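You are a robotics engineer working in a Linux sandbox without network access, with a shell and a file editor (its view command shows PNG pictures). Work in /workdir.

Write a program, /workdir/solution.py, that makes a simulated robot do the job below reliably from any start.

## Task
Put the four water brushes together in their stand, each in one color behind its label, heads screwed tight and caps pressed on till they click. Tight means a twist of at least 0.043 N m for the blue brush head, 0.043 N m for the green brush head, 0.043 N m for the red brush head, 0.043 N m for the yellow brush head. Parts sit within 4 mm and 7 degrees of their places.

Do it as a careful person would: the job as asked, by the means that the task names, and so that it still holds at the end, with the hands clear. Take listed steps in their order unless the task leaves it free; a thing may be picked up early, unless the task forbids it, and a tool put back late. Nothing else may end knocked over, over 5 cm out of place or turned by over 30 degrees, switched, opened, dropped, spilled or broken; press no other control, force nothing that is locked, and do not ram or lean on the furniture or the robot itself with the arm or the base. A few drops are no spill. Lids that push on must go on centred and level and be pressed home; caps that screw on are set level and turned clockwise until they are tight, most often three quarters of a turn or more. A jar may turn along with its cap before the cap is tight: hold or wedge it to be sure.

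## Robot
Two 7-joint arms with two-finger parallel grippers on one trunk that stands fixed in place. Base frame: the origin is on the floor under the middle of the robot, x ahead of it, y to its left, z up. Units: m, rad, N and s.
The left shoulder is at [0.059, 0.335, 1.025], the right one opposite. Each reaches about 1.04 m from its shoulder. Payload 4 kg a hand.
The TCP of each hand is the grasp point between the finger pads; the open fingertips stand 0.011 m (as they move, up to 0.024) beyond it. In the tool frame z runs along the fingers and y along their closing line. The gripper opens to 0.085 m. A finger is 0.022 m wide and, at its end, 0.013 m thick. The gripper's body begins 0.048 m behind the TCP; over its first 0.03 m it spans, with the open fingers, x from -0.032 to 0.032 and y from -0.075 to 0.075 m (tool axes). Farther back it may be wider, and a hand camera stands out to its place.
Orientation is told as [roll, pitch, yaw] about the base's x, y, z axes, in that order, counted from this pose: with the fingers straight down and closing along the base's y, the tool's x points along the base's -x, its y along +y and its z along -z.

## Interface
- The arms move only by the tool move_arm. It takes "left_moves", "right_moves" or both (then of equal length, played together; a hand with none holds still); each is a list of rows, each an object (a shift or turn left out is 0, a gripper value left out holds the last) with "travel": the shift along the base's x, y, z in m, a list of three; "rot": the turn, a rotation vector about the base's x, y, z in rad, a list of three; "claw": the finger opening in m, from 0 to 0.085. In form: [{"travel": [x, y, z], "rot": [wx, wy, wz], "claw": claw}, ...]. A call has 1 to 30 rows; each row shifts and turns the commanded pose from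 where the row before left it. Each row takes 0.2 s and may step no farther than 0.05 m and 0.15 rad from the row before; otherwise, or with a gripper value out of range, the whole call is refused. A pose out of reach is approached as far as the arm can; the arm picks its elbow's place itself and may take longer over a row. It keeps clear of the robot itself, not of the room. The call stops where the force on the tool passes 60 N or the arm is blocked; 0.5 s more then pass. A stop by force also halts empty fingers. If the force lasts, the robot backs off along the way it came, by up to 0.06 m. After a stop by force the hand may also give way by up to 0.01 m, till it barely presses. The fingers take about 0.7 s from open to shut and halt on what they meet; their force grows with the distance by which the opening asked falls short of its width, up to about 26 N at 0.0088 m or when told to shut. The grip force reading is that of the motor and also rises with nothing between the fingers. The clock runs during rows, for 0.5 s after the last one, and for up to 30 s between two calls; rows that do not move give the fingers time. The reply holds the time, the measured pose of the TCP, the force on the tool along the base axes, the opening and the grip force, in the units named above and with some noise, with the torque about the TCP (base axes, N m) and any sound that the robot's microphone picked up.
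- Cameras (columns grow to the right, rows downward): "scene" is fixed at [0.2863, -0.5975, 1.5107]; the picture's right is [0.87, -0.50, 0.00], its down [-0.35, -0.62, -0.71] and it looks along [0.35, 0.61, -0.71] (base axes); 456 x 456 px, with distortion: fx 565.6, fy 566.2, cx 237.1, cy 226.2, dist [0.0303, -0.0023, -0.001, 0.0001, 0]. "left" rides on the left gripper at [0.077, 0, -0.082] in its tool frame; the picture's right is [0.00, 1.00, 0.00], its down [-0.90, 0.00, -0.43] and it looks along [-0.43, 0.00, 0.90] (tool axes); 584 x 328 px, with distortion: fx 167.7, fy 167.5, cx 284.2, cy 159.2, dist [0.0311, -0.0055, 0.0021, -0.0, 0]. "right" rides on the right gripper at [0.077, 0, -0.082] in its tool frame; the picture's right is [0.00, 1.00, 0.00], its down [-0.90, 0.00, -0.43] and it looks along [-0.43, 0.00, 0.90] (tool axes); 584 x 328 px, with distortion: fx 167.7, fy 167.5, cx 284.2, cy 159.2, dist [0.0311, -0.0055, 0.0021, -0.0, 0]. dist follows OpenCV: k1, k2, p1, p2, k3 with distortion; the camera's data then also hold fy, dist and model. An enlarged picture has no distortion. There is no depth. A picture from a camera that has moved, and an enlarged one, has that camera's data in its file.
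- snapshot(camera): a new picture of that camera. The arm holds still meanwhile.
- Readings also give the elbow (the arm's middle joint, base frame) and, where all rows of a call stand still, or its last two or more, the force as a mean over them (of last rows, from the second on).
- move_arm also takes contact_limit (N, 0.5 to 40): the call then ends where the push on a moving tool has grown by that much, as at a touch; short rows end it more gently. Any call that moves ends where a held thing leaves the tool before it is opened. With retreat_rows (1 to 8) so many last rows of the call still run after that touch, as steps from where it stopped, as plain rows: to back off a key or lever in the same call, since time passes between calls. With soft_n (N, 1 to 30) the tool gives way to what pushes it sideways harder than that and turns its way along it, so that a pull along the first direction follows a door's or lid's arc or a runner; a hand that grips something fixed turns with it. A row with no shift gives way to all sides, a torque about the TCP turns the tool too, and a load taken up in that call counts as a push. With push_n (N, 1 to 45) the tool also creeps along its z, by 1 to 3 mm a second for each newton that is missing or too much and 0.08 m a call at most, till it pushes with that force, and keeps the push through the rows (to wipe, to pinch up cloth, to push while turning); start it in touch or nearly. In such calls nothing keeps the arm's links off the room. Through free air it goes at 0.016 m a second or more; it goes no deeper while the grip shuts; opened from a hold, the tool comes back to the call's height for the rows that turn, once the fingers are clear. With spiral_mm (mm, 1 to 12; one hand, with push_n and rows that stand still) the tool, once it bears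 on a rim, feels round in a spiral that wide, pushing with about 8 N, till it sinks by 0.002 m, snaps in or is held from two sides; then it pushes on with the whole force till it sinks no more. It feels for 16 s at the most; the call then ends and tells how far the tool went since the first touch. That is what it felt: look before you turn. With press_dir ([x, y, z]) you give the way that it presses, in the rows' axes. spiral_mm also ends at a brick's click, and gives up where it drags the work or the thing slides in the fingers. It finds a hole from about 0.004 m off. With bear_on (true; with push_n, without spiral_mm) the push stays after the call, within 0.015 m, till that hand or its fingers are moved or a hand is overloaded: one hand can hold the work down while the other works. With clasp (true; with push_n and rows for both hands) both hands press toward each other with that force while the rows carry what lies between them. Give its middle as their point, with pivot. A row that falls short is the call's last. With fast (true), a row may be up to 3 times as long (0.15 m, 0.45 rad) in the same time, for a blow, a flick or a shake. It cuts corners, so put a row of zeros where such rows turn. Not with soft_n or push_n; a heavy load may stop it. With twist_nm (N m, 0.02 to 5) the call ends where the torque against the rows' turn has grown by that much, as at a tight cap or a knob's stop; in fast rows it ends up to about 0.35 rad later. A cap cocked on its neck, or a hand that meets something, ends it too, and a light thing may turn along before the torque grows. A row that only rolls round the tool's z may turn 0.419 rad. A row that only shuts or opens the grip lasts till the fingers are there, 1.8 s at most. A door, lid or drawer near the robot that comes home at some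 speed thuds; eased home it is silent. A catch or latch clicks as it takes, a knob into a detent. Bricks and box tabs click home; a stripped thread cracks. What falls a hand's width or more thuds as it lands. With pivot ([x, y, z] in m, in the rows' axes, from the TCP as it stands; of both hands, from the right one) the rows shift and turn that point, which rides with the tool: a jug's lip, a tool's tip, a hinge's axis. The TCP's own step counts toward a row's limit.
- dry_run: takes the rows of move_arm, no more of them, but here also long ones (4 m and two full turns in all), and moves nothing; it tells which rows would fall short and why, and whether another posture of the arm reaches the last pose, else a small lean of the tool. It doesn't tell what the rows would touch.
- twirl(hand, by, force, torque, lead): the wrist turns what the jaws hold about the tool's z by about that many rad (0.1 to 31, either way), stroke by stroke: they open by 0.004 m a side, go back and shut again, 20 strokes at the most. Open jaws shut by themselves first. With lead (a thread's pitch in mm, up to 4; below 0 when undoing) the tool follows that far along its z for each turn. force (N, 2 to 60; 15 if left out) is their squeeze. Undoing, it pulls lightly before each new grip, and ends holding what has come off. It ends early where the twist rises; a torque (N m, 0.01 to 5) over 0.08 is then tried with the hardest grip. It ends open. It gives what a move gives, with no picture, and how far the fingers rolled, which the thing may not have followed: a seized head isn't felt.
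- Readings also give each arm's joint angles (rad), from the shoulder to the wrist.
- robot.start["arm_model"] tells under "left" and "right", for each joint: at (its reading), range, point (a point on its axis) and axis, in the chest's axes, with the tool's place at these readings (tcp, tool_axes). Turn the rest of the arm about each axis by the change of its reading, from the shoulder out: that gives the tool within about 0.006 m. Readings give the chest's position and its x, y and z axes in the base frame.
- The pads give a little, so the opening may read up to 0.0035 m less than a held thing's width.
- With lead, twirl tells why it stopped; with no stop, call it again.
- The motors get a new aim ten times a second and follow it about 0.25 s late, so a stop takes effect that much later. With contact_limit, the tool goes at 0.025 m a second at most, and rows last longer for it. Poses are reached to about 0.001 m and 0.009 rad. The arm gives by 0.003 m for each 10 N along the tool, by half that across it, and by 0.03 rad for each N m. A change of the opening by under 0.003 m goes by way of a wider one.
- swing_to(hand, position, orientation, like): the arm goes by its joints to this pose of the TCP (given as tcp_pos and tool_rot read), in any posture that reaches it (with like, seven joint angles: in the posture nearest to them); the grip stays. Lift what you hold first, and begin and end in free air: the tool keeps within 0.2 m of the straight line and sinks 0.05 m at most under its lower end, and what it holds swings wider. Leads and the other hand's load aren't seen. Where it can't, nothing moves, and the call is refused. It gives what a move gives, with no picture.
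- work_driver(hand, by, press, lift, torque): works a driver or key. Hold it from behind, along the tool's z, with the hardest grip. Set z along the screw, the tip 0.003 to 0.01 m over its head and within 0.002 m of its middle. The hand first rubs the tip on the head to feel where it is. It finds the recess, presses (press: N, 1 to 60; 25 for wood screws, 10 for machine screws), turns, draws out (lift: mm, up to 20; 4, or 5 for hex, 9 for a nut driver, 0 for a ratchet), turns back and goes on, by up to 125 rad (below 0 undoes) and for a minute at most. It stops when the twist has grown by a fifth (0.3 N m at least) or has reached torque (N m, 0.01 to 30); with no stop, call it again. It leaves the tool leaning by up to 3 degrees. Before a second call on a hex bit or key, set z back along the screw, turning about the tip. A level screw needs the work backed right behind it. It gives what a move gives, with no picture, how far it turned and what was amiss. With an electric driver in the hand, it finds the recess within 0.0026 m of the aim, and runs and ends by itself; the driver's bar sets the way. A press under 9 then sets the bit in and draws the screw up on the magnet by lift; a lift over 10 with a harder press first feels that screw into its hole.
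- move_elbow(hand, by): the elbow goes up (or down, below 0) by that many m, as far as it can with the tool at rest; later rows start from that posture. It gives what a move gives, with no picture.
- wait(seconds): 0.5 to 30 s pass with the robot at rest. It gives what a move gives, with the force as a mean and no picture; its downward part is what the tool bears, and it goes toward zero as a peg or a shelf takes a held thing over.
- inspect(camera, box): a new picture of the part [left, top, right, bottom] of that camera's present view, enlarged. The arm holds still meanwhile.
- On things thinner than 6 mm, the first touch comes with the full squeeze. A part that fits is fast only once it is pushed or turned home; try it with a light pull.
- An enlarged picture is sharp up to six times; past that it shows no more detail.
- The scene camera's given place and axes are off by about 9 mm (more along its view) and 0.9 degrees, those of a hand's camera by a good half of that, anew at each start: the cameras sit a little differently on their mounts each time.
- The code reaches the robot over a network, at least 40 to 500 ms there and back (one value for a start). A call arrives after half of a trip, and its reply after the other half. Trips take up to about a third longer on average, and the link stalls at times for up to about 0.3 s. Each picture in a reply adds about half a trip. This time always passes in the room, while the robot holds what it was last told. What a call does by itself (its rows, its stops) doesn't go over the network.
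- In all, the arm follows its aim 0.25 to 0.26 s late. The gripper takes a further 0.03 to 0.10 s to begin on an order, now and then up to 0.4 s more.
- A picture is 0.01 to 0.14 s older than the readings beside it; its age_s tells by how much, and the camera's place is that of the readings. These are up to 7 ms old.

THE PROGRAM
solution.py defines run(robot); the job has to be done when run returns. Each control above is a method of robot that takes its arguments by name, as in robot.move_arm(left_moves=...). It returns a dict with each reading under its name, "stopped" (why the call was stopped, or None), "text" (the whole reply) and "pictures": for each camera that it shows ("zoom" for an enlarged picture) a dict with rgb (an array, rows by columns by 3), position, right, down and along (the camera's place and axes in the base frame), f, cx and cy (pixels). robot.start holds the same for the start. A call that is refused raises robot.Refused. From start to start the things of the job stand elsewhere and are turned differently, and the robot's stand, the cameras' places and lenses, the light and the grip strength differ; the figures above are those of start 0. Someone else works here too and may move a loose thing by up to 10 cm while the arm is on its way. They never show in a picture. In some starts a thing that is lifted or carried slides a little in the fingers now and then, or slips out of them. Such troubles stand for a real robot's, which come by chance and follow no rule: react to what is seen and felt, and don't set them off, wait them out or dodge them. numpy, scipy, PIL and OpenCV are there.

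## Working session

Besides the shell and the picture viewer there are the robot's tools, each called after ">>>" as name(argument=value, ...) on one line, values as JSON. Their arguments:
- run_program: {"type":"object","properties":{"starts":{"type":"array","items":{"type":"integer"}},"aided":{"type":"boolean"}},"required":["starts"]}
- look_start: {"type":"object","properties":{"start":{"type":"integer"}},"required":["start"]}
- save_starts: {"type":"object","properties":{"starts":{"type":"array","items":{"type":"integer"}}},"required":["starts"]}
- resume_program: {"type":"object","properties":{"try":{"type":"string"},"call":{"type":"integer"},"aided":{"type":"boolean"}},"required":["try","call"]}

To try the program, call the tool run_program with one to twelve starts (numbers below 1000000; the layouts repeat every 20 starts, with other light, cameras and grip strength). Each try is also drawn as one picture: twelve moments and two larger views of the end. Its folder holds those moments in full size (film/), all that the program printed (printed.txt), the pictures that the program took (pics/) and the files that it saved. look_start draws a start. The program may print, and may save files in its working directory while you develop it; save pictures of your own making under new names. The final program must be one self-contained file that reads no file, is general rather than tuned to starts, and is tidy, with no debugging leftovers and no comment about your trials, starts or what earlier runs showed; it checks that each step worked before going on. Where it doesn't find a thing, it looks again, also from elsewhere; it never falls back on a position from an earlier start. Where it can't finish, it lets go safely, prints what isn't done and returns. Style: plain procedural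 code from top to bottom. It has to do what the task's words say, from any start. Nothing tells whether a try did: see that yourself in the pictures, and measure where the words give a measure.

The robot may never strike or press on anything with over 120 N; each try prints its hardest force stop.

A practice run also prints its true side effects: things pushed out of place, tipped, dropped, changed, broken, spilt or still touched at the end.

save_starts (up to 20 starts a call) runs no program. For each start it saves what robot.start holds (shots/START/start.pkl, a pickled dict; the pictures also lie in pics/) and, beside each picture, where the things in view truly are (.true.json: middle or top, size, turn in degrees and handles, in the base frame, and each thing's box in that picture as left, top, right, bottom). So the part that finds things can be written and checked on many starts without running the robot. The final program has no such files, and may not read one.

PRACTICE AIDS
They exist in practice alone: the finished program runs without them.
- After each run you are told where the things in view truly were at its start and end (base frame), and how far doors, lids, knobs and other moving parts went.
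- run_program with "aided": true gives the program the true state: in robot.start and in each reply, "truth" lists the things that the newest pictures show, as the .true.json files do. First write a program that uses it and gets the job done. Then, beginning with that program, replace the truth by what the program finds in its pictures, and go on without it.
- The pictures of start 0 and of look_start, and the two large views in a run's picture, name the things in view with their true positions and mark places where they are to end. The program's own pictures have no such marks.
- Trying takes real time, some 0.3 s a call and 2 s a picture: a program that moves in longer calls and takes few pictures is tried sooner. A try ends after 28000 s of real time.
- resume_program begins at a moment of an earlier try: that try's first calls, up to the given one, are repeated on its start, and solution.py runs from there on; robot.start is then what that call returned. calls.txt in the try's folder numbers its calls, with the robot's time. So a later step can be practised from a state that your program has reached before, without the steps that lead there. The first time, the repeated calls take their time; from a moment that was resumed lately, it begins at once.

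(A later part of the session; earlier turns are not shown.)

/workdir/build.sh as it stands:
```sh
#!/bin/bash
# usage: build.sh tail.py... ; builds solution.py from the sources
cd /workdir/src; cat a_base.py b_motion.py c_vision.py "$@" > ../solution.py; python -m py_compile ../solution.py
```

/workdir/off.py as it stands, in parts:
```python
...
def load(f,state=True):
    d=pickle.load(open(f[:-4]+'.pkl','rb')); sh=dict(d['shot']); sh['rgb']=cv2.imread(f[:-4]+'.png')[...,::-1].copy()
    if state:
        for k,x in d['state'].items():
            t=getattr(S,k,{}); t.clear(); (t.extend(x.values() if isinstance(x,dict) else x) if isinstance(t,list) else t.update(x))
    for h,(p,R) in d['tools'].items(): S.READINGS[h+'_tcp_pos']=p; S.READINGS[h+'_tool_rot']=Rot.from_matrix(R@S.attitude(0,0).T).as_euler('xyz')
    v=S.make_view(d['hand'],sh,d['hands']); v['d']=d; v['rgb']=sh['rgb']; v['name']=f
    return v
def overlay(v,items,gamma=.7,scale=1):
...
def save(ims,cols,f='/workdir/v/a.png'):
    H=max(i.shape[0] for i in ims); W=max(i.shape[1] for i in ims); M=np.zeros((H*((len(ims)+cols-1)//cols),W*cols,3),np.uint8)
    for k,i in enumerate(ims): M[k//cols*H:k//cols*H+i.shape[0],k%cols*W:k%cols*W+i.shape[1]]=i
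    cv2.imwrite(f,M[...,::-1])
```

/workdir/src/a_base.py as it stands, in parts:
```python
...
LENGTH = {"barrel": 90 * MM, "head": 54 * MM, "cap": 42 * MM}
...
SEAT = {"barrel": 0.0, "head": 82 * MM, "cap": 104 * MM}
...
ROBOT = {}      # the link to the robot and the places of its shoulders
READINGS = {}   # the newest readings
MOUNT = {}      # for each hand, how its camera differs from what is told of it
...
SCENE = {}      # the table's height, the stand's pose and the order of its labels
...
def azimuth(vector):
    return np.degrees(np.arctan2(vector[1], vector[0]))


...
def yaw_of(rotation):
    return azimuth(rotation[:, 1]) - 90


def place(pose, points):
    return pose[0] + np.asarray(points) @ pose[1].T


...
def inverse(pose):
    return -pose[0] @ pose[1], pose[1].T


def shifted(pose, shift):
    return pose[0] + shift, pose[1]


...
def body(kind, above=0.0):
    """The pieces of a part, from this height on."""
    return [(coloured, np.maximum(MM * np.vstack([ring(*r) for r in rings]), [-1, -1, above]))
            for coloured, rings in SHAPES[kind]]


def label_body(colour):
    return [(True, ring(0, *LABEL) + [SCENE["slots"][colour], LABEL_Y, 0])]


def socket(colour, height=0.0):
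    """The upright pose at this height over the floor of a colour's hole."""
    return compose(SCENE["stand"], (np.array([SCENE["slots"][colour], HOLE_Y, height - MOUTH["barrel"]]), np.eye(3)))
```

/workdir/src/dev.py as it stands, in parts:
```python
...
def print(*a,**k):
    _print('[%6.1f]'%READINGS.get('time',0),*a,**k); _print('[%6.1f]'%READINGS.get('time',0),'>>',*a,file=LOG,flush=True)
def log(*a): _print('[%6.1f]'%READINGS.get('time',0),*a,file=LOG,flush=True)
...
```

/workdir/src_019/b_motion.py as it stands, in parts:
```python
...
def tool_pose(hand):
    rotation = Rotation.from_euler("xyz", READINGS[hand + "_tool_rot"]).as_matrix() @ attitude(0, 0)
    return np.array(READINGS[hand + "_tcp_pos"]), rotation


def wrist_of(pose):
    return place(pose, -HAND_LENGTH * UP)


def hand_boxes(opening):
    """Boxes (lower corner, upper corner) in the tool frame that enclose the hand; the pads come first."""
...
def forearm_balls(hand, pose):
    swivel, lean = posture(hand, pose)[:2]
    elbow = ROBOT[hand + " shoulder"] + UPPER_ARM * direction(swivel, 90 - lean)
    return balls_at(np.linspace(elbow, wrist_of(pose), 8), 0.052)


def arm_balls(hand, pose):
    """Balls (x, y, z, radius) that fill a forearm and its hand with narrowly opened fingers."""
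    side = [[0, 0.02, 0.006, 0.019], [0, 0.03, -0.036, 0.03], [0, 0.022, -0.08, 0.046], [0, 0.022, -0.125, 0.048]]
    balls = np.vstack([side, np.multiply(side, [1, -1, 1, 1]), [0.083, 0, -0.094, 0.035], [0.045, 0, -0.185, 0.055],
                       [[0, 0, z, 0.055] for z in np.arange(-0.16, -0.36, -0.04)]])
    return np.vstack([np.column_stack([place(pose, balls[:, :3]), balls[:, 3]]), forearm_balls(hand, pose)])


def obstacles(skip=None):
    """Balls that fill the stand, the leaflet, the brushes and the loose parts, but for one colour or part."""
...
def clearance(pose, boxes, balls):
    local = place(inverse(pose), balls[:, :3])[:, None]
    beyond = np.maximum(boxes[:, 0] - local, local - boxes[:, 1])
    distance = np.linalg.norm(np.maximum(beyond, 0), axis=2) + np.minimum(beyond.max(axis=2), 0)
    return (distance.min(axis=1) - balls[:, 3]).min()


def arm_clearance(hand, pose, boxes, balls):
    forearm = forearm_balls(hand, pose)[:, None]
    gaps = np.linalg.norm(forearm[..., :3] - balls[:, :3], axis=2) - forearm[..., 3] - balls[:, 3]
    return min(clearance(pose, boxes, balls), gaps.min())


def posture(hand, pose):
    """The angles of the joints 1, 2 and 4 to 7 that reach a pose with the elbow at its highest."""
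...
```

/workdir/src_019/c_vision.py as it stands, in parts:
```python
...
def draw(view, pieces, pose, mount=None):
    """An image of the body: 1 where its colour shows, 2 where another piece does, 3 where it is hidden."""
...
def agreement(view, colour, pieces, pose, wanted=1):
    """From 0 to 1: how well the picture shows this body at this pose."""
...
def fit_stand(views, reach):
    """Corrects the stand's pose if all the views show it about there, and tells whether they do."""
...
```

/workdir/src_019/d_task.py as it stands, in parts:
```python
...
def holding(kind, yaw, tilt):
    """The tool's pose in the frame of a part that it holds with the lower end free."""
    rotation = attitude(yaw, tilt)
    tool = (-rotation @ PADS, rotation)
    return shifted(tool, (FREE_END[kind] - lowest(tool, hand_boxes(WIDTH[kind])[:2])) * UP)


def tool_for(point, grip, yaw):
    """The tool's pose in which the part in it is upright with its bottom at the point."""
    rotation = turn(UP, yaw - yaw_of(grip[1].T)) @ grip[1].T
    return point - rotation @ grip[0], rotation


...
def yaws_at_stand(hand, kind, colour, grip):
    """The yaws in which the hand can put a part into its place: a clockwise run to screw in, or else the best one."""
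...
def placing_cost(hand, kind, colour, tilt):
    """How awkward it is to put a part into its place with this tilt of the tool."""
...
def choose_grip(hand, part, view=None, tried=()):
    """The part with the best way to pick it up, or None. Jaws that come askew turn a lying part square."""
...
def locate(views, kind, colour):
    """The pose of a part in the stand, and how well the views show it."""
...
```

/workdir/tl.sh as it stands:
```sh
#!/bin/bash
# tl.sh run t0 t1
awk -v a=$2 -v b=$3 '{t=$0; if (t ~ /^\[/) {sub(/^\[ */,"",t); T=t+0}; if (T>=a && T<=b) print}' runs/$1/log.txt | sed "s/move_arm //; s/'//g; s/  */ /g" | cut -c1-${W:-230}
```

```bash
cd /workdir; cat off.py; cat plan_test.py | head -40; sed -n '/^\[ 32[5-9]/p;/^\[ 33[0-4]/p' runs/019_start13/log.txt | cut -c1-260
```

```text
import sys,pickle,glob,numpy as np,cv2,os,copy
sys.path.insert(0,'/workdir')
import solution as S
from scipy.spatial.transform import Rotation as Rot
np.set_printoptions(precision=3,suppress=True,linewidth=220)
def load(f,state=True):
    d=pickle.load(open(f[:-4]+'.pkl','rb')); sh=dict(d['shot']); sh['rgb']=cv2.imread(f[:-4]+'.png')[...,::-1].copy()
    if state:
        for k,x in d['state'].items():
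            t=getattr(S,k,{}); t.clear(); (t.extend(x.values() if isinstance(x,dict) else x) if isinstance(t,list) else t.update(x))
    for h,(p,R) in d['tools'].items(): S.READINGS[h+'_tcp_pos']=p; S.READINGS[h+'_tool_rot']=Rot.from_matrix(R@S.attitude(0,0).T).as_euler('xyz')
    v=S.make_view(d['hand'],sh,d['hands']); v['d']=d; v['rgb']=sh['rgb']; v['name']=f
    return v
def overlay(v,items,gamma=.7,scale=1):
    im=(255*(v['rgb']/255.)**gamma).astype(np.uint8); im=cv2.resize(im,None,fx=scale,fy=scale,interpolation=cv2.INTER_CUBIC)
    for pieces,pose,col in items:
        P=[(c,S.place(pose,p)) for c,p in pieces]; px=[S.project(v,p) for _,p in P]; m=S.draw(v,pieces,pose)
        for w in (1,2):
            b,n=S.outline(m,px,w)
            for q in b@np.vstack(px):
                x,y=((q+.5)*scale-.5).round().astype(int); im[y:y+1,x:x+1]=col
    return im
def save(ims,cols,f='/workdir/v/a.png'):
    H=max(i.shape[0] for i in ims); W=max(i.shape[1] for i in ims); M=np.zeros((H*((len(ims)+cols-1)//cols),W*cols,3),np.uint8)
    for k,i in enumerate(ims): M[k//cols*H:k//cols*H+i.shape[0],k%cols*W:k%cols*W+i.shape[1]]=i
    cv2.imwrite(f,M[...,::-1])
import sys,json,glob,time; sys.path.insert(0,'/workdir')
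import solution as S, numpy as np
np.set_printoptions(precision=3,suppress=True,linewidth=200)
S.ROBOT['left shoulder']=np.array([.0609,.3353,1.025]); S.ROBOT['right shoulder']=np.array([.0583,-.3351,1.025])
S.peg_risk=lambda *a:0
def setup(s):
    T={}
    for f in glob.glob(f'/workdir/shots/{s}/pics/*.true.json'):
        for t in json.load(open(f))['things']: T[t['name']]=t
    st=T['water brush stand']; c=np.array([*st['centre'][:2],.802])
    S.SCENE.update({'table':.76,'stand':(c,S.turn(S.UP,st['yaw'])),'slots':dict(zip(S.COLOURS,S.SLOTS)),'tried grips':[]})
    leaflet = [(0.13 + 0.5 * z, y, z - .042) for y in np.linspace(-0.2, 0.2, 15) for z in np.linspace(0, 0.26, 10)]
    S.SCENE['leaflet']=S.balls_at(c+leaflet,.03); S.STACKED.update(dict.fromkeys(S.COLOURS,0)); S.LOOSE.clear()
    for k in S.KINDS:
        for col in S.COLOURS:
            t=T.get(f'{col} brush {k}')
            if not t: continue
            if k=='barrel': R=S.turn(S.UP,0)@S.turn(S.AHEAD,90); p=np.array([*t['centre'][:2],.7825])-.045*R[:,2]
            else: R=np.eye(3); p=np.array([*t['centre'][:2],.768])
            S.LOOSE.append(dict(kind=k,colour=col,pose=(p,R),floor=.768))
    for h in S.SIDE:
        S.READINGS[h+'_tcp_pos']=[.46,.38*S.SIDE[h],.98]; S.READINGS[h+'_tool_rot']=[0,0,2.1*S.SIDE[h]]; S.READINGS[h+'_width']=.03; S.LOAD[h]=None
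if __name__=='__main__':
  for s in map(int,sys.argv[1:]):
    setup(s); out=[]; t0=time.time()
    order=sorted(S.COLOURS,key=lambda c:-S.socket(c)[0][1])
    for k in S.KINDS:
        for col in order:
            h='left' if k=='barrel' else 'right'
            if (k,col) in S.LOOSE:
                try:
                    tool,grip=S.choose_grip(h,S.LOOSE[k,col],None); y=S.yaws_at_stand(h,k,col,grip)
                    t=S.tool_for(S.socket(col,S.SEAT[k])[0],grip,y[0]); tl=np.degrees(np.arctan2(-t[1][2,0],-t[1][2,2]))
                    out.append('%s%.0f/%d'%(k[0],tl,len(y)) +('(j6 %.0f)'%S.posture(h,t)[4] if S.posture(h,t)[4]<25 else ''))
                except S.Setback as e: out.append(k[0]+'FAIL')
                del S.LOOSE[k,col]
            else: out.append('-')
            S.STACKED[col]+=1
    print(s,' '.join(out),'%.0fs'%(time.time()-t0))
[ 325.6] 168 move_arm ['fetch', 'close_on'] left 6 {'contact_limit': 4} p [0.4553 0.2538 0.795 ] yaw -269 tilt 35 F [-0.2, -0.2, -0.6] M [-0.02, -0.05, -0.02] w 0.0331 j [0.6, 0.8, 0.0, 1.8, 0.6, 1.0, 0.6]  
[ 326.6] 169 move_arm ['close_on', 'settle'] left 1 {} p [0.4544 0.2533 0.7956] yaw -269 tilt 35 F [0.5, 0.0, -0.3] M [0.0, 0.03, 0.0] w 0.0331 j [0.6, 0.8, 0.0, 1.8, 0.6, 1.0, 0.6]  
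[ 327.5] 170 move_arm ['close_on', 'settle'] left 1 {} p [0.456  0.253  0.7953] yaw -269 tilt 35 F [-0.6, 0.9, 0.6] M [0.01, 0.01, 0.0] w 0.0331 j [0.6, 0.8, 0.0, 1.8, 0.6, 1.0, 0.6]  
[ 328.6] 171 move_arm ['close_on', 'set_opening'] left 1 {} p [0.456  0.253  0.7952] yaw -269 tilt 35 F [0.8, -0.1, 0.1] M [0.02, 0.0, 0.0] w 0.0179 j [0.6, 0.8, 0.0, 1.8, 0.6, 1.0, 0.6]  
[ 330.1] 172 move_arm ['mount', 'fetch'] left 4 {} p [0.4552 0.2523 0.8248] yaw -269 tilt 35 F [0.8, 0.4, 0.6] M [-0.01, 0.02, -0.03] w 0.0179 j [0.6, 0.8, -0.0, 1.8, 0.6, 1.1, 0.6]  
[ 330.1]    # choose_grip (0.0s) ('left', 'tried', 0, ([503.0, 315.8, 782.5], 'yaw', 61, 'tilt', 35, 'at', 51.8, 'open', 33.0, 'makeshift', False, 'peg', None, 'room', 19.3))
[ 331.4] 173 move_arm ['put_down', 'travel'] left 3 {} p [0.4557 0.2531 0.8998] yaw -269 tilt 35 F [0.0, 1.2, -0.2] M [0.02, 0.0, -0.04] w 0.0179 j [0.5, 0.6, -0.0, 1.7, 0.5, 1.3, 0.7]  
[ 333.4] 174 swing_to ['travel', 'swing'] left 0 {} p [0.4988 0.3089 0.8992] yaw 61 tilt 35 F [-0.2, -0.1, 0.0] M [-0.02, -0.02, -0.02] w 0.0179 j [0.4, 0.5, -0.0, 2.0, 0.9, 0.9, 1.0]  
```

```bash
cd /workdir; ./build.sh d_task.py; cat >> off.py <<'E'
S.ROBOT['left shoulder']=np.array([.0609,.3353,1.025]); S.ROBOT['right shoulder']=np.array([.0583,-.3351,1.025])
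for h in S.SIDE: S.READINGS[h+'_width']=.03
E
cat > /tmp/t.py <<'E'
from off import *
v=load('runs/019_start13/v035_approach_left.png')
part=[p for p in S.LOOSE if p['colour']=='green' and p['kind']=='barrel'][0]
g=S.choose_grip('left',part,None); print(g['grip'], g['makeshift'])
print(S.yaws_at_stand('left','barrel','green',g['grip']))
for t in S.TILTS: print(t, S.placing_cost('left','barrel','green',t), S.yaws_at_stand('left','barrel','green',S.inverse(S.holding('barrel',90,t))), S.yaws_at_stand('left','barrel','green',S.inverse(S.holding('barrel',270,t))))
grip=g['grip']; row=S.azimuth(S.SCENE['stand'][1][:,0])
for yaw in row+np.arange(450,-270,-180):
    h=S.tool_for(S.socket('green')[0],grip,yaw); print(round(yaw),S.posture('left',h),S.posture('left',S.shifted(h,.055*S.UP)),S.clearance(h,S.hand_boxes(.033),S.obstacles('green')))
E
PYTHONPATH=. python /tmp/t.py
```

```text
Traceback (most recent call last):
  File "/tmp/t.py", line 1, in <module>
    from off import *
  File "/workdir/off.py", line 1, in <module>
    import sys,pickle,glob,numpy as np,cv2,os,copy
ModuleNotFoundError: No module named 'cv2'
```

```bash
cd /workdir; cp /tmp/t.py t.py; python t.py
```

```text
(array([0.037, 0.   , 0.051]), array([[ 0.   ,  0.682, -0.731],
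       [ 1.   , -0.   ,  0.   ],
       [-0.   , -0.731, -0.682]])) False
[np.float64(360.20520628882093)]
0 inf [] []
8 inf [] []
-8 inf [] []
15 inf [] []
-15 inf [] []
22 inf [] []
-22 inf [] []
30 inf [] []
-30 inf [] []
38 1.52 [np.float64(360.20520628882093)] [np.float64(360.20520628882093)]
-38 1.52 [np.float64(180.20520628882093)] [np.float64(180.20520628882093)]
47 1.88 [np.float64(360.20520628882093)] [np.float64(360.20520628882093)]
-47 1.88 [np.float64(180.20520628882093)] [np.float64(180.20520628882093)]
55 2.2 [np.float64(360.20520628882093)] [np.float64(360.20520628882093)]
-55 inf [] []
65 inf [] []
-65 inf [] []
75 inf [] []
-75 inf [] []
88 inf [] []
-88 inf [] []
105 inf [] []
-105 inf [] []
360 [ -47.912   42.842  113.85  -108.157   34.962  -30.935] [-47.912  35.611 112.621 -95.878  33.187 -45.732] 0.007858951010640113
180 [-21.968  88.593   0.     22.537 133.933  31.594] [-21.968  84.716   0.     24.111 137.493  33.792] -0.05294808882674083
0 [ -47.912   42.842  113.85  -108.157   34.962  -30.935] [-47.912  35.611 112.621 -95.878  33.187 -45.732] 0.00785895101064012
-180 [-21.968  88.593   0.     22.537 133.933  31.594] [-21.968  84.716   0.     24.111 137.493  33.792] -0.05294808882674089
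```

```bash
cd /workdir; f(){ W=230 ./tl.sh $1 $2 $3 | grep -v "inspect\|wait \|swing_to\|travel\]\|settle" | sed 's/ j \[[^]]*\]//; s/ M \[[^]]*\]//; s/ skew.*//'; echo; }; f 019_start7 178 192; f 019_start7 440 500 | grep -v "# locate"; f 019_start12 1425 1449; f 019_start14 728 740; for r in runs/019_*; do grep -h "fit_stand" $r/log.txt | grep False | cut -c1-150; done
```

```text
[ 180.8] 82 [fetch, close_on] left 6 {contact_limit: 4} p [0.4314 0.2915 0.7961] yaw -269 tilt 35 F [0.6, 0.5, 0.3] w 0.0336 
[ 182.6] 84 [close_on, set_opening] left 1 {} p [0.4313 0.2916 0.795 ] yaw -269 tilt 35 F [0.2, 0.7, 0.0] w 0.018 
[ 184.0] 85 [mount, fetch] left 4 {} p [0.4316 0.2908 0.8253] yaw -269 tilt 35 F [-0.1, 0.1, -0.3] w 0.018 
[ 190.2] 88 [travel, set_opening] left 1 {} p [0.4314 0.2916 0.8997] yaw -269 tilt 35 F [-0.2, -0.6, 0.3] w 0.0328 
[ 190.2] 88 RAISED Setback(it left the fingers) None 0.0
[ 190.2] >> yellow barrel: it left the fingers
[ 190.2] === MOUNT barrel yellow 1

[ 441.5] 243 [close_on, set_opening] left 1 {} p [0.4871 0.1803 0.7951] yaw -89 tilt -43 F [0.2, -0.4, 0.2] w 0.0179 
[ 443.0] 244 [mount, fetch] left 4 {} p [0.4866 0.1804 0.825 ] yaw -89 tilt -43 F [-1.4, -0.1, 0.1] w 0.0179 
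[ 455.1] 249 [swing, set_opening] left 1 {} p [0.5469 0.1199 0.9489] yaw 86 tilt 16 F [-0.1, -0.6, 0.8] w 0.0328 
[ 455.1] >> blue barrel: it left the fingers
[ 455.1] === MOUNT barrel blue 1
[ 458.8] VIEW v050_check_stack_left
[ 458.8] # fit_stand (0.1s) (True, [0.9], [465.9, -39.8, 802.2], -93.73, [0.466, -0.039, 0.781], -94.0)
[ 473.4] VIEW v051_examine_left
[ 473.4] # spot_parts (0.5s) r 0.080
[ 478.2] >> blue barrel: the left camera finds no place to look from
[ 478.2] === MOUNT barrel blue 2
[ 493.5] VIEW v052_check_stack_right
[ 493.5] # fit_stand (0.1s) (True, [0.94], [465.5, -38.9, 802.2], -94.2, [0.466, -0.039, 0.781], -94.0)
[ 498.0] VIEW v053_examine_right
[ 498.0] # spot_parts (0.7s) r 0.080
 head blue mid [429.0, -332.1, 795.1] axis [0.0, 0.0, 1.0] floor 8.0 score 0.79 true ([0.429, -0.332, 0.792], [0.768, 0.816], 0, -93.0)
 head red mid [436.7, -261.5, 795.1] axis [0.0, 0.0, 1.0] floor 8.0 score 0.80 true ([0.437, -0.262, 0.795], [0.768, 0.822], 0, 91.0)
 head yellow mid [425.8, -391.9, 795.1] axis [0.0, 0.0, 1.0] floor 8.0 score 0.79 true ([0.427, -0.392, 0.794], [0.768, 0.821], 0, -93.0)
[ 500.0] VIEW v054_examine_right
[ 500.0] # spot_parts (0.3s) r 0.020
 head blue mid [429.1, -332.1, 795.1] axis [0.0, 0.0, 1.0] floor 8.0 score 0.81 true ([0.429, -0.332, 0.792], [0.768, 0.816], 0, -93.0)

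[1426.3] VIEW v106_approach_right
[1426.3] # still_there (0.0s) (True, share 0.92)
[1426.3] # fit_either_way (0.2s) (shift, [0.1, -0.1, 0.0], cap green mid [610.8, -314.9, 789.0] axis [0.0, 0.0, 1.0] floor 8.0 score 0.83 true ([0.611, -0.315, 0.789], [0.768, 0.81], 0, -89.0))
[1429.3] 826 [fetch, close_on] right 6 {contact_limit: 4} p [ 0.61 -0.3136 0.8088] yaw 40 tilt -0 F [-0.5, -1.3, -0.3] w 0.0285 
[1431.2] 828 [close_on, set_opening] right 1 {} p [ 0.6104 -0.3148 0.8089] yaw 40 tilt -0 F [0.0, 0.4, -0.7] w 0.0133 
[1432.6] 829 [mount, fetch] right 4 {} p [ 0.6114 -0.3157 0.8394] yaw 40 tilt -0 F [-0.1, 0.3, -0.2] w 0.0133 
[1446.7] VIEW v107_aim_left
[1446.7] # fit_stand (0.3s) (True, [0.7, 0.89], [561.1, -45.5, 802.1], -98.48, [0.561, -0.045, 0.781], -98.0)
[1448.2] VIEW v108_measure_grip_right
[1448.2] # measure_grip cap green shift [-0.2, 0.1, 0.3] turn 0.9 score 0.43 0.69 bottom [572.7, -17.4, 920.8] true ([0.572, -0.017, 0.942], [0.921, 0.963], 0, 82.0)
[1448.2] # locate (0.2s) (head, green, 2, rel, [0.4, 0.9, -0.3], lean, [1.0, -0.3], score 0.40)
[1448.2] >> green cap: the head is not to be made out
[1448.2] === MOUNT cap green 1

[ 737.3] VIEW v061_aim_left
[ 737.3] # fit_stand (0.2s) (True, [0.88, 0.69], [564.3, 8.4, 801.9], -90.84, [0.564, 0.009, 0.781], -91.0)
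[ 739.2] VIEW v062_measure_grip_right
[ 739.2] # measure_grip head green shift [-0.6, -0.1, -0.9] turn 0.3 score 0.80 0.76 bottom [572.0, 36.3, 876.1] true ([0.572, 0.037, 0.901], [0.875, 0.927], 2, 127.0)
[ 739.2] # locate (0.2s) (barrel, green, 2, rel, [-0.4, 0.5, -0.6], lean, [-0.1, 0.0], score 0.34)
[ 739.2] >> green head: the barrel is not to be made out
[ 739.2] === MOUNT head green 1

[ 729.4]    # fit_stand (0.2s) (False, [0.91, 0.3], [628.7, 61.1, 802.0], 106.85, [0.629, 0.061, 0.781], 107.0)
[ 940.6]    # fit_stand (0.3s) (False, [0.88, 0.37], [625.0, -61.8, 802.0], -94.86, [0.625, -0.062, 0.781], -95.0)
[ 507.3]    # fit_stand (0.1s) (False, [0.87, 0.44], [567.6, 1.1, 801.9], -89.77, [0.567, 0.002, 0.781], -89.0)
[ 290.5]    # fit_stand (0.2s) (False, [0.85, 0.41], [565.0, 8.5, 801.9], -91.02, [0.564, 0.009, 0.781], -91.0)
[ 305.6]    # fit_stand (0.2s) (False, [0.89, 0.43], [564.6, 8.8, 801.9], -90.84, [0.564, 0.009, 0.781], -91.0)
[1245.5]    # fit_stand (0.3s) (False, [0.87, 0.1], [559.4, -1.3, 802.2], 110.96, [0.559, -0.001, 0.781], 111.0)
[1262.6]    # fit_stand (0.1s) (False, [0.1], [559.4, -1.3, 802.2], 110.96, [0.559, -0.001, 0.781], 111.0)
[1308.6]    # fit_stand (0.2s) (False, [0.87, 0.44], [558.8, -1.6, 802.2], 111.0, [0.559, -0.001, 0.781], 111.0)
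[1321.9]    # fit_stand (0.1s) (False, [0.44], [558.8, -1.6, 802.2], 111.0, [0.559, -0.001, 0.781], 111.0)
[ 391.7]    # fit_stand (0.2s) (False, [0.91, 0.23], [513.5, -17.4, 802.0], -92.17, [0.513, -0.017, 0.781], -92.0)
[ 380.1]    # fit_stand (0.1s) (False, [0.88, 0.24], [466.1, -39.3, 802.2], -93.76, [0.466, -0.039, 0.781], -94.0)
```

```bash
cd /workdir; cat > t.py <<'E'
from off import *
import re
ims=[]
for r in sorted(glob.glob('runs/019_*')):
    L=open(r+'/log.txt').read().split('\n')
    for i,l in enumerate(L):
        if 'fit_stand' in l and '(False, [0.' in l and l.count(',',0,l.index(']',20))>1:
            n=[x for x in L[:i] if 'VIEW' in x][-1].split('VIEW ')[1].split()[0]
            v=load(f'{r}/{n}.png'); st=S.SCENE['stand']
            print(r,n,[round(float(S.agreement(v,c,S.label_body(c),st)),2) for c in S.COLOURS], [int((S.draw(v,S.label_body(c),st)==1).sum()) for c in S.COLOURS])
            ims.append(overlay(v,[(S.label_body(c),st,(255,255,255)) for c in S.COLOURS]))
save(ims[:9],3)
E
python t.py
```

```text
runs/019_start0 v070_aim_left [0.26, 0.09, 0.34, 0.22] [95, 80, 316, 1744]
runs/019_start1 v074_aim_left [0.0, 0.0, 0.25, 0.48] [0, 153, 2292, 1105]
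runs/019_start13 v051_aim_right [0.31, 0.2, 0.24, 0.57] [777, 1682, 5108, 921]
runs/019_start14 v029_aim_right [0.0, 0.01, 0.23, 0.59] [256, 113, 418, 3884]
runs/019_start14 v031_aim_right [0.0, 0.0, 0.26, 0.59] [263, 103, 436, 3922]
runs/019_start18 v092_aim_left [0.0, 0.0, 0.2, 0.0] [0, 253, 440, 8]
runs/019_start18 v099_aim_left [0.0, 0.88, 0.0, 0.0] [268, 449, 0, 0]
runs/019_start19 v042_aim_right [0.16, 0.3, 0.0, 0.0] [167, 1884, 0, 0]
runs/019_start7 v041_aim_right [0.21, 0.15, 0.28, 0.0] [430, 108, 2136, 0]
```

View /workdir/v/a.png

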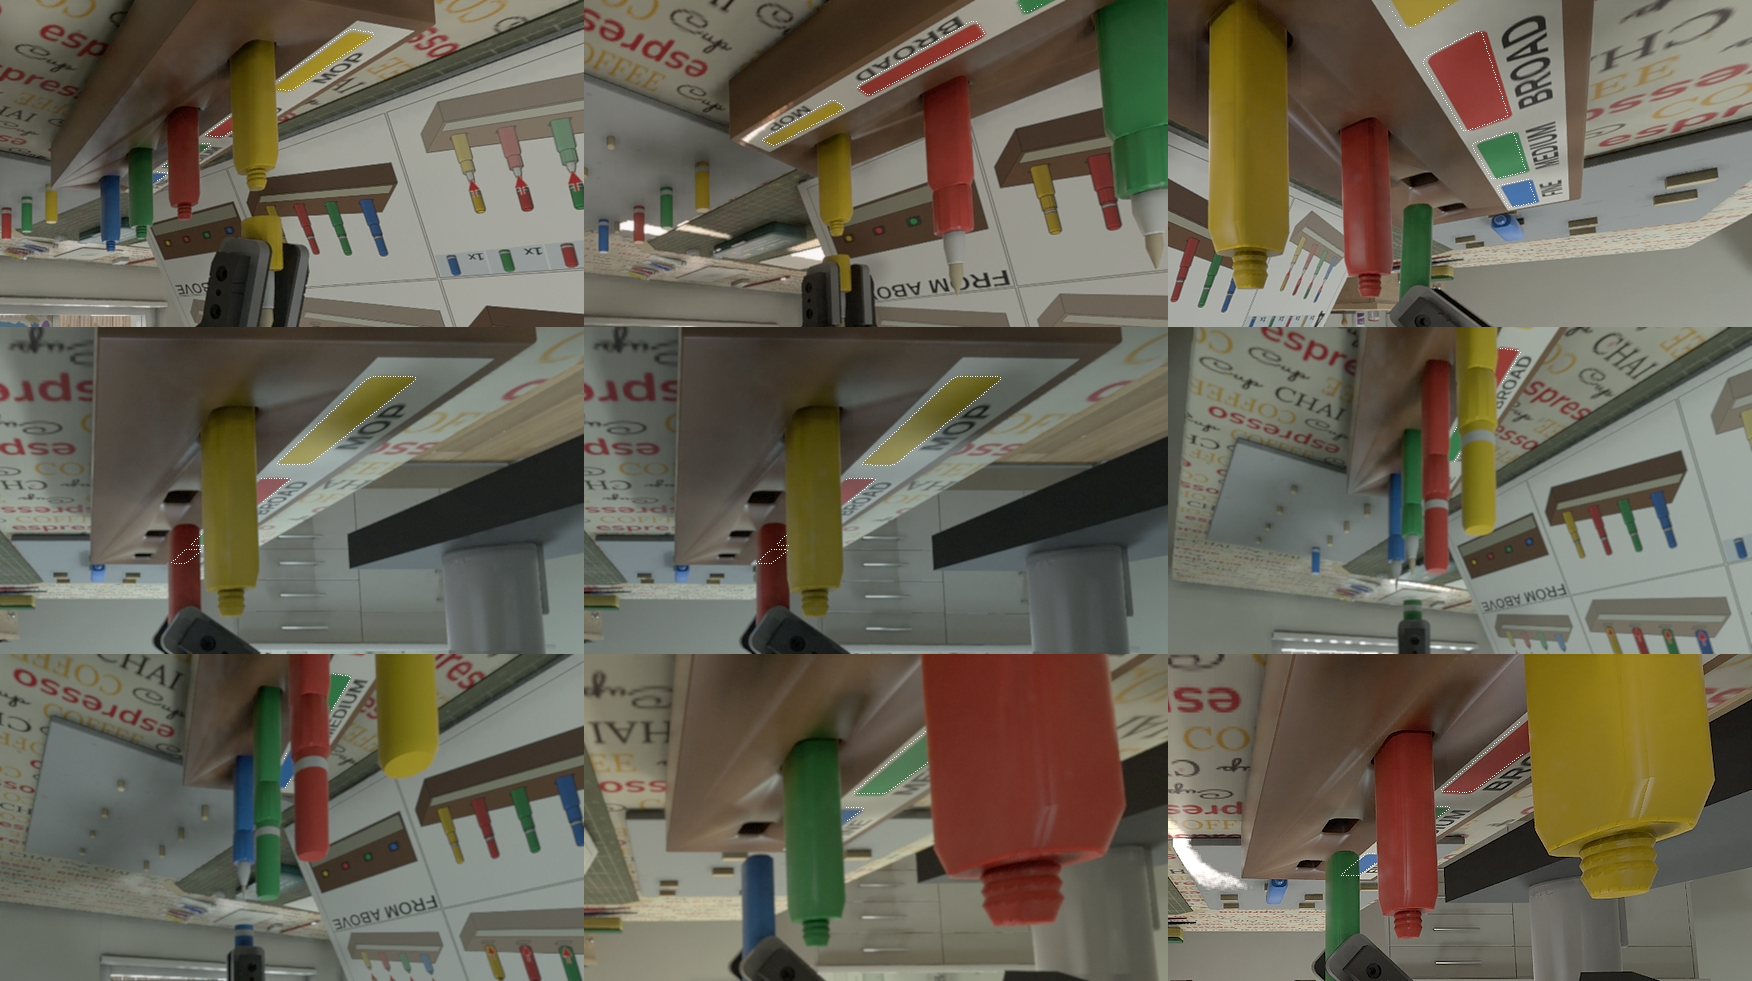

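```bash
cd /workdir; cat > stats.py <<'E'
import sys,glob,re,numpy as np
for r in sorted(glob.glob('runs/'+sys.argv[1]+'_*')):
    out={'barrel':[],'head':[],'cap':[]}; kind=None; cur=None
    for l in open(r+'/log.txt'):
        m=re.search(r'=== MOUNT (\w+) (\w+)',l)
        if m: kind=m[1]; cur=[]; out[kind].append(cur); continue
        if cur is None: continue
        if '# locate' in l and "2, 'rel'" in l: z=re.search(r"'rel', \[(.*?)\].*score (\S+?)'",l); cur.append('loc %s/%s'%(z[1].split(',')[2].strip(),z[2]))
        if "'enter'" in l and 'spiral' in l: cur.append('SPIRAL')
        if "['mount', 'enter']" in l and 'STOP' in l: cur.append('stop')
        if '# enter' in l: cur.append('in '+l.split('s) ')[1].strip().replace(' ',''))
        if '>>' in l: cur.append('!!')
    print(r)
    for k in sys.argv[2:]: print('   ',k,' | '.join(' '.join(c) for c in out[k] if c))
E
python stats.py 019 barrel head cap
```

```text
runs/019_start0
    barrel stop in [-0.2,-0.1,-19.5] | in [-0.6,0.1,-23.1] | !! | !! | !! | !! | stop in [0.5,0.2,-20.5] | stop in [-0.3,0.1,-9.2] !! | loc 0.1/0.69
    head loc 0.2/0.67 in [0.8,-0.2,-1.6] | loc 0.2/0.75 in [1.3,-0.2,-2.3] | loc 0.2/0.58 in [0.2,0.1,-2.1] | loc 0.5/0.79 SPIRAL in [1.5,4.7,-3.6]
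    cap loc -0.4/0.63 in [-0.4,-0.4,-25.7] | loc -0.2/0.62 in [0.1,0.2,-26.0] | loc -0.1/0.47 in [-1.0,0.5,-25.9] | !! | loc -0.0/0.62 in [0.6,0.2,-25.9] !!
runs/019_start1
    barrel in [0.3,0.1,-23.8] | in [-0.0,0.3,-23.0] | in [1.1,-0.2,-23.6] | in [1.0,-0.1,-23.6]
    head loc -0.2/0.77 SPIRAL in [-0.6,-1.2,-2.8] | loc -0.2/0.67 in [0.2,0.4,-1.6] | loc 0.3/0.76 in [0.5,0.6,-2.2] | loc 0.1/0.72 in [0.0,-0.3,-2.1]
    cap loc -0.2/0.61 in [0.1,0.4,-27.1] | loc 0.4/0.50 in [-0.1,-0.3,-26.3] | loc -0.1/0.64 in [-0.8,-0.1,-26.0] | loc -1.0/0.63 in [-0.8,-0.4,-26.5] !!
runs/019_start12
    barrel stop in [-1.0,-1.1,-6.2] !! | loc 0.5/0.79 | in [-0.4,0.2,-24.0] | stop in [0.3,1.0,-12.4] !! | loc -0.1/0.54 | !! | !! | !! | !! | !! | !! | !! | !! | !! | !! | in [0.3,1.1,-23.8]
    head loc -0.0/0.59 in [0.1,-0.3,-2.1] | loc 0.0/0.71 in [0.6,-0.4,-2.0] | loc 0.2/0.66 in [0.3,0.8,-2.1] | loc -6.1/0.66 SPIRAL !! | !! !! !! !!
    cap loc -0.3/0.40 !! | loc 0.5/0.54 in [0.5,-0.5,-27.5] | loc -0.1/0.59 in [0.5,-0.2,-26.6] | loc -0.8/0.56 in [-1.0,-0.8,-26.7]
runs/019_start13
    barrel in [1.1,-0.1,-23.7] | in [0.7,0.0,-24.2] | !! | !! | !! | !! | stop SPIRAL in [7.1,1.5,-8.9] !! | loc 0.2/0.58 | in [0.2,0.6,-23.0]
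    head loc -0.0/0.73 in [-1.0,-0.2,-1.4] | loc -0.2/0.58 SPIRAL in [-0.5,1.5,-2.2] | loc 0.1/0.72 in [0.2,0.2,-1.3] | loc 0.2/0.65 in [0.0,0.6,-1.6]
    cap loc 0.0/0.59 in [-0.7,-1.0,-25.1] | loc -0.0/0.54 in [-0.8,0.2,-25.7] | loc -0.3/0.59 in [-0.2,0.1,-26.2] | loc -0.2/0.46 in [-0.1,0.1,-25.5] !!
runs/019_start14
    barrel stop in [0.8,0.3,-21.0] | !! | !! | in [0.0,0.5,-24.9] | in [-0.1,0.6,-23.6] | in [-0.1,0.5,-23.0]
    head loc 0.3/0.70 in [0.3,-0.7,-1.7] | loc -0.6/0.34 !! | loc -1.1/0.72 SPIRAL in [-0.5,2.4,-3.9] | loc -0.1/0.66 in [0.0,0.2,-1.5] | !! | loc -0.1/0.69 in [0.2,0.8,-2.0] !! | loc 5.6/0.55
    cap loc 0.0/0.68 in [0.0,0.9,-26.2] | loc 0.1/0.54 in [0.3,-0.3,-25.2] | loc -0.4/0.57 in [0.7,-1.0,-26.6] | loc -0.1/0.54 in [0.2,1.0,-26.8] !!
runs/019_start16
    barrel in [-0.0,0.2,-23.3] | in [0.0,0.2,-24.1] | in [-0.2,-0.5,-23.3] | in [-0.0,-0.3,-23.3]
    head loc 0.1/0.76 in [0.3,0.3,-1.8] | loc -0.5/0.66 in [-0.4,0.5,-1.6] | loc -0.6/0.76 in [-0.6,0.0,-1.6] | loc -0.7/0.72 in [-0.2,-0.1,-1.4]
    cap loc -0.4/0.70 in [-0.5,0.3,-26.4] | loc -0.1/0.64 in [-0.1,-0.8,-26.2] | loc -0.5/0.64 in [-0.8,0.6,-26.8] | loc -0.9/0.62 in [0.2,1.0,-24.8] !!
runs/019_start17
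    barrel in [-0.5,0.5,-25.2] | in [0.2,0.2,-24.1] | in [-0.9,-0.1,-23.0] | in [0.2,-0.1,-24.2]
    head loc -0.4/0.74 in [0.1,0.3,-1.5] | loc -0.4/0.65 in [0.8,1.0,-2.0] | loc -0.2/0.78 in [-0.6,-0.0,-1.5] | loc 0.4/0.70 in [0.1,0.3,-2.3]
    cap loc -0.4/0.71 in [0.5,-0.3,-24.6] | loc 0.1/0.57 in [-0.8,-0.2,-25.4] | loc -0.5/0.65 in [0.2,-0.4,-26.3] | loc -0.6/0.68 in [-0.9,0.3,-26.3] !!
runs/019_start18
    barrel in [-0.2,-0.2,-24.1] | in [-0.3,0.2,-23.3] | in [-0.3,-0.6,-22.8] | stop in [-0.8,-0.5,-18.6]
    head loc -0.4/0.68 in [0.3,0.9,-1.7] | loc -0.1/0.76 in [0.5,0.6,-1.6] | loc 0.0/0.67 in [0.4,0.1,-1.6] | loc -0.1/0.79 in [1.0,0.6,-1.3]
    cap loc -0.3/0.66 in [-0.2,1.1,-26.4] | loc -0.6/0.49 in [-0.7,0.8,-24.5] | loc -0.4/0.52 in [0.7,0.0,-25.9] | loc -0.5/0.61 in [0.1,0.3,-25.3] !!
runs/019_start19
    barrel in [-0.2,-0.6,-23.4] | in [0.2,-0.9,-24.4] | in [0.5,0.4,-23.6] | !! | in [-0.2,0.2,-22.6]
    head loc -0.1/0.71 in [-0.2,-0.1,-2.0] | loc -0.1/0.45 in [-0.0,0.3,-1.5] | loc -0.0/0.59 in [0.7,0.6,-2.6] | loc 0.1/0.63 in [-0.2,-0.2,-2.1]
    cap loc -0.3/0.60 in [0.1,-0.1,-26.8] | loc -0.3/0.53 in [0.6,0.2,-25.7] | loc -0.2/0.59 in [0.3,-0.6,-24.7] | loc -0.9/0.62 in [0.4,-0.3,-26.3] !!
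runs/019_start4
    barrel in [0.8,-0.3,-24.5] | in [-0.3,0.0,-23.0] | in [0.4,-0.2,-23.8] | in [0.3,0.0,-23.5]
    head loc 0.1/0.77 in [0.2,0.6,-1.9] | loc -0.2/0.64 in [0.6,0.2,-1.8] | loc 0.1/0.73 in [0.6,-0.2,-1.8] | loc 0.2/0.77 in [0.7,-0.0,-2.4]
    cap loc -0.3/0.54 in [0.9,0.1,-24.5] | loc 0.2/0.56 in [-1.1,0.5,-25.3] | loc -0.3/0.60 in [0.7,0.2,-26.3] | loc -0.4/0.55 in [0.1,0.5,-26.0] !!
runs/019_start5
    barrel in [-0.8,0.1,-24.1] | stop SPIRAL in [0.4,-0.8,-29.9] | stop in [0.6,0.6,-13.8] !! | loc 0.1/0.60 | !! | !! | !! | !! | !! | in [0.4,1.2,-21.6]
    head loc 0.5/0.71 in [0.2,0.4,-2.4] | loc -0.0/0.69 in [0.6,0.9,-2.4] | loc -0.2/0.79 in [-0.7,-0.2,-1.9] | loc -0.2/0.75 in [0.0,0.0,-1.6]
    cap loc -0.4/0.70 in [-1.2,0.3,-26.3] | loc -0.1/0.61 in [0.2,-0.3,-27.7] | loc -0.0/0.66 in [0.2,-0.0,-25.4] | loc -1.1/0.64 in [0.6,-0.9,-26.4] !!
runs/019_start7
    barrel !! | in [0.3,-0.2,-23.4] | in [0.3,-0.1,-23.0] | !! | in [0.4,-0.3,-23.6] | !! | !! | in [0.4,-0.1,-23.6]
    head loc -0.1/0.76 in [-0.2,0.6,-2.0] | loc 0.6/0.45 in [0.3,0.2,-3.0] | loc 0.2/0.62 in [0.6,0.6,-2.5] | loc -0.2/0.70 in [0.9,-0.1,-2.2]
    cap loc -0.8/0.62 in [1.0,-0.8,-26.1] | !! | !! | loc -0.3/0.44 in [0.4,-0.2,-25.8] | loc -0.1/0.64 in [0.1,0.4,-25.6] | loc -1.5/0.65 in [0.0,0.0,-26.4] !!
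```

```bash
cd /workdir; cat > t.py <<'E'
from off import *
ims=[]
for r,ns,kind,col in (('019_start12',('v138_check_stack_right','v142_aim_left'),'barrel','blue'),('019_start14',('v056_check_stack_right','v061_aim_left'),'barrel','green'),('019_start12',('v103_check_stack_right','v107_aim_left'),'head','green')):
    f=sorted(glob.glob(f'runs/{r}/v*_check_stack*.png')); f=[x for x in f if x<f'runs/{r}/{ns[1]}'][-1]
    vs=[load(f),load(f'runs/{r}/{ns[1]}.png')]; S.fit_stand(vs,.002)
    pose,sc=S.locate(vs,kind,col); pieces=S.body(kind,.036*(kind=='barrel'))
    print(r,f,1000*(pose[0]-S.socket(col,S.SEAT[kind])[0]),[round(S.agreement(v,col,pieces,pose),2) for v in vs], vs[1]['d']['truth'][f'{col} brush {kind}']['centre'], S.place(pose,S.LENGTH[kind]*S.UP))
    ims+=[overlay(v,[(pieces,pose,(255,255,255))],scale=1.4) for v in vs]
save(ims,2)
E
python t.py
```

```text
019_start12 runs/019_start12/v138_check_stack_right.png [ 0.346  1.293 -6.127] [np.float32(0.66), np.float32(0.67)] [0.581, 0.043, 0.817] [0.582 0.043 0.856]
019_start14 runs/019_start14/v057_check_stack_right.png [ 0.51   0.358 -0.614] [np.float32(0.7), np.float32(0.34)] [0.572, 0.038, 0.817] [0.572 0.039 0.861]
019_start12 runs/019_start12/v103_check_stack_right.png [ 0.831 -0.514 -0.325] [np.float32(0.4), np.float32(0.54)] [0.573, -0.017, 0.88] [ 0.574 -0.018  0.908]
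```

View /workdir/v/a.png

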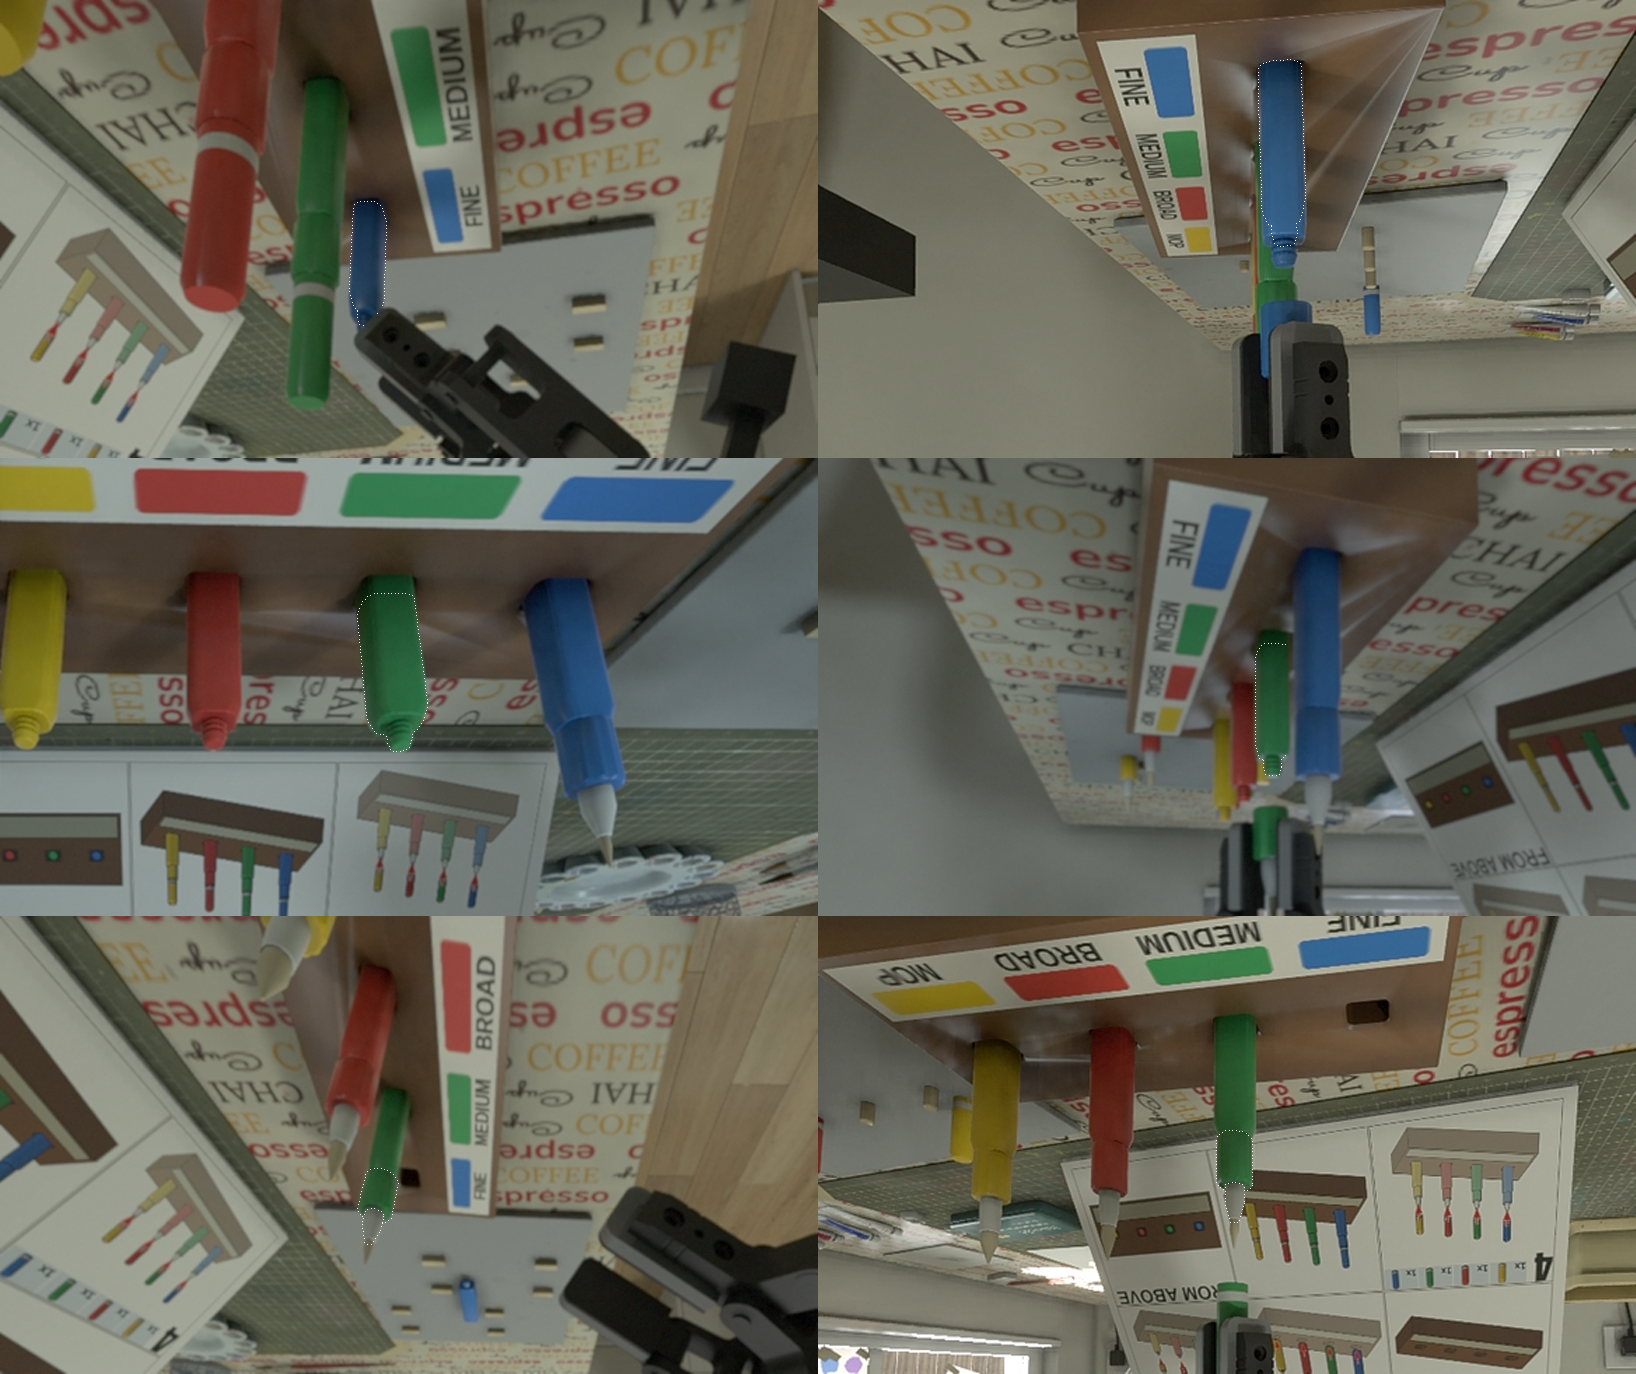

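```bash
cd /workdir; grep "out of reach" runs/019_start5/log.txt | cut -c1-170 | awk 'NR%6==1'; grep "VIEW.*approach" runs/019_start5/log.txt | head -8;  cat > t.py <<'E'
from off import *
def gap(a,b): return (np.linalg.norm(a[:,None,:3]-b[:,:3],axis=2)-a[:,None,3]-b[:,3]).min()
for f,dz in (('019_start12/v045_approach_left',-.0104),('019_start12/v053_approach_left',-.0067)):
    v=load('runs/'+f+'.png'); L=S.shifted(S.tool_pose('left'),dz*S.UP); R=S.tool_pose('right')
    print(L[0],R[0],S.yaw_of(R[1]),'clear',S.arm_clearance('left',L,S.hand_boxes(.033),S.arm_balls('right',R)),'balls',gap(S.arm_balls('left',L),S.arm_balls('right',R)),'wrists',S.wrist_of(L),S.wrist_of(R))
    print(S.forearm_balls('left',L)[0],S.forearm_balls('right',R)[0])
# smallest model gaps that were accepted
out=[]
for f in glob.glob('runs/019_*/v*.pkl'):
    d=pickle.load(open(f,'rb')); L,R=d['tools']['left'],d['tools']['right']
    out.append((round(1000*S.arm_clearance('left',L,S.hand_boxes(.03),S.arm_balls('right',R)),1),f))
print(sorted(out)[:12])
E
python t.py
```

```text
[ 451.9] 224 move_arm ['fetch', 'close_on'] left 6 {'contact_limit': 4} p [0.6999 0.2246 0.8417] yaw -91 tilt -43 F [-0.8, 0.8, 0.4] M [-0.01, -0.04, -0.02] w 0.0327 j [0
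[ 570.0] 282 move_arm ['fetch', 'close_on'] left 6 {'contact_limit': 4} p [0.6699 0.28   0.8419] yaw -90 tilt -43 F [0.3, 0.1, -0.4] M [-0.01, 0.0, 0.03] w 0.0328 j [0.4,
[ 160.0]    VIEW v021_approach_left skew [-0.8, 0.4, -0.1]
[ 238.9]    VIEW v028_approach_left skew [-0.8, 0.4, -0.4]
[ 317.4]    VIEW v035_approach_left skew [-0.6, 0.4, -0.2]
[ 449.8]    VIEW v044_approach_left skew [-0.7, 0.8, -0.1]
[ 505.1]    VIEW v048_approach_left skew [-0.4, 0.5, -0.2]
[ 568.1]    VIEW v052_approach_left skew [-1.1, 0.7, -0.2]
[ 617.6]    VIEW v056_approach_left skew [-0.8, 1.1, -0.4]
[ 712.3]    VIEW v060_approach_left skew [-1.1, 0.6, -0.2]
[0.601 0.196 0.837] [ 0.564 -0.016  0.886] -8.193296470370768 clear -0.01991886522759895 balls -0.007695936570883889 wrists [ 0.587 -0.015  1.063] [0.375 0.011 1.13 ]
[0.366 0.132 1.232 0.052] [ 0.23  -0.147  1.36   0.052]
[0.575 0.254 0.844] [ 0.564 -0.016  0.886] -8.193296470370768 clear -0.007227257482445862 balls 0.00415467706781588 wrists [0.561 0.044 1.071] [0.375 0.011 1.13 ]
[0.354 0.165 1.275 0.052] [ 0.23  -0.147  1.36   0.052]
[(np.float64(-15.6), 'runs/019_start12/v045_approach_left.pkl'), (np.float64(-14.0), 'runs/019_start5/v044_approach_left.pkl'), (np.float64(-7.9), 'runs/019_start12/v061_approach_left.pkl'), (np.float64(-6.2), 'runs/019_start12/v077_approach_left.pkl'), (np.float64(-6.0), 'runs/019_start12/v069_approach_left.pkl'), (np.float64(-3.2), 'runs/019_start12/v053_approach_left.pkl'), (np.float64(1.3), 'runs/019_start5/v052_approach_left.pkl'), (np.float64(4.7), 'runs/019_start12/v134_approach_left.pkl'), (np.float64(11.7), 'runs/019_start7/v110_check_stack_right.pkl'), (np.float64(13.3), 'runs/019_start13/v130_check_stack_right.pkl'), (np.float64(13.3), 'runs/019_start14/v118_check_stack_right.pkl'), (np.float64(14.0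), 'runs/019_start12/v130_check_stack_right.pkl')]
```

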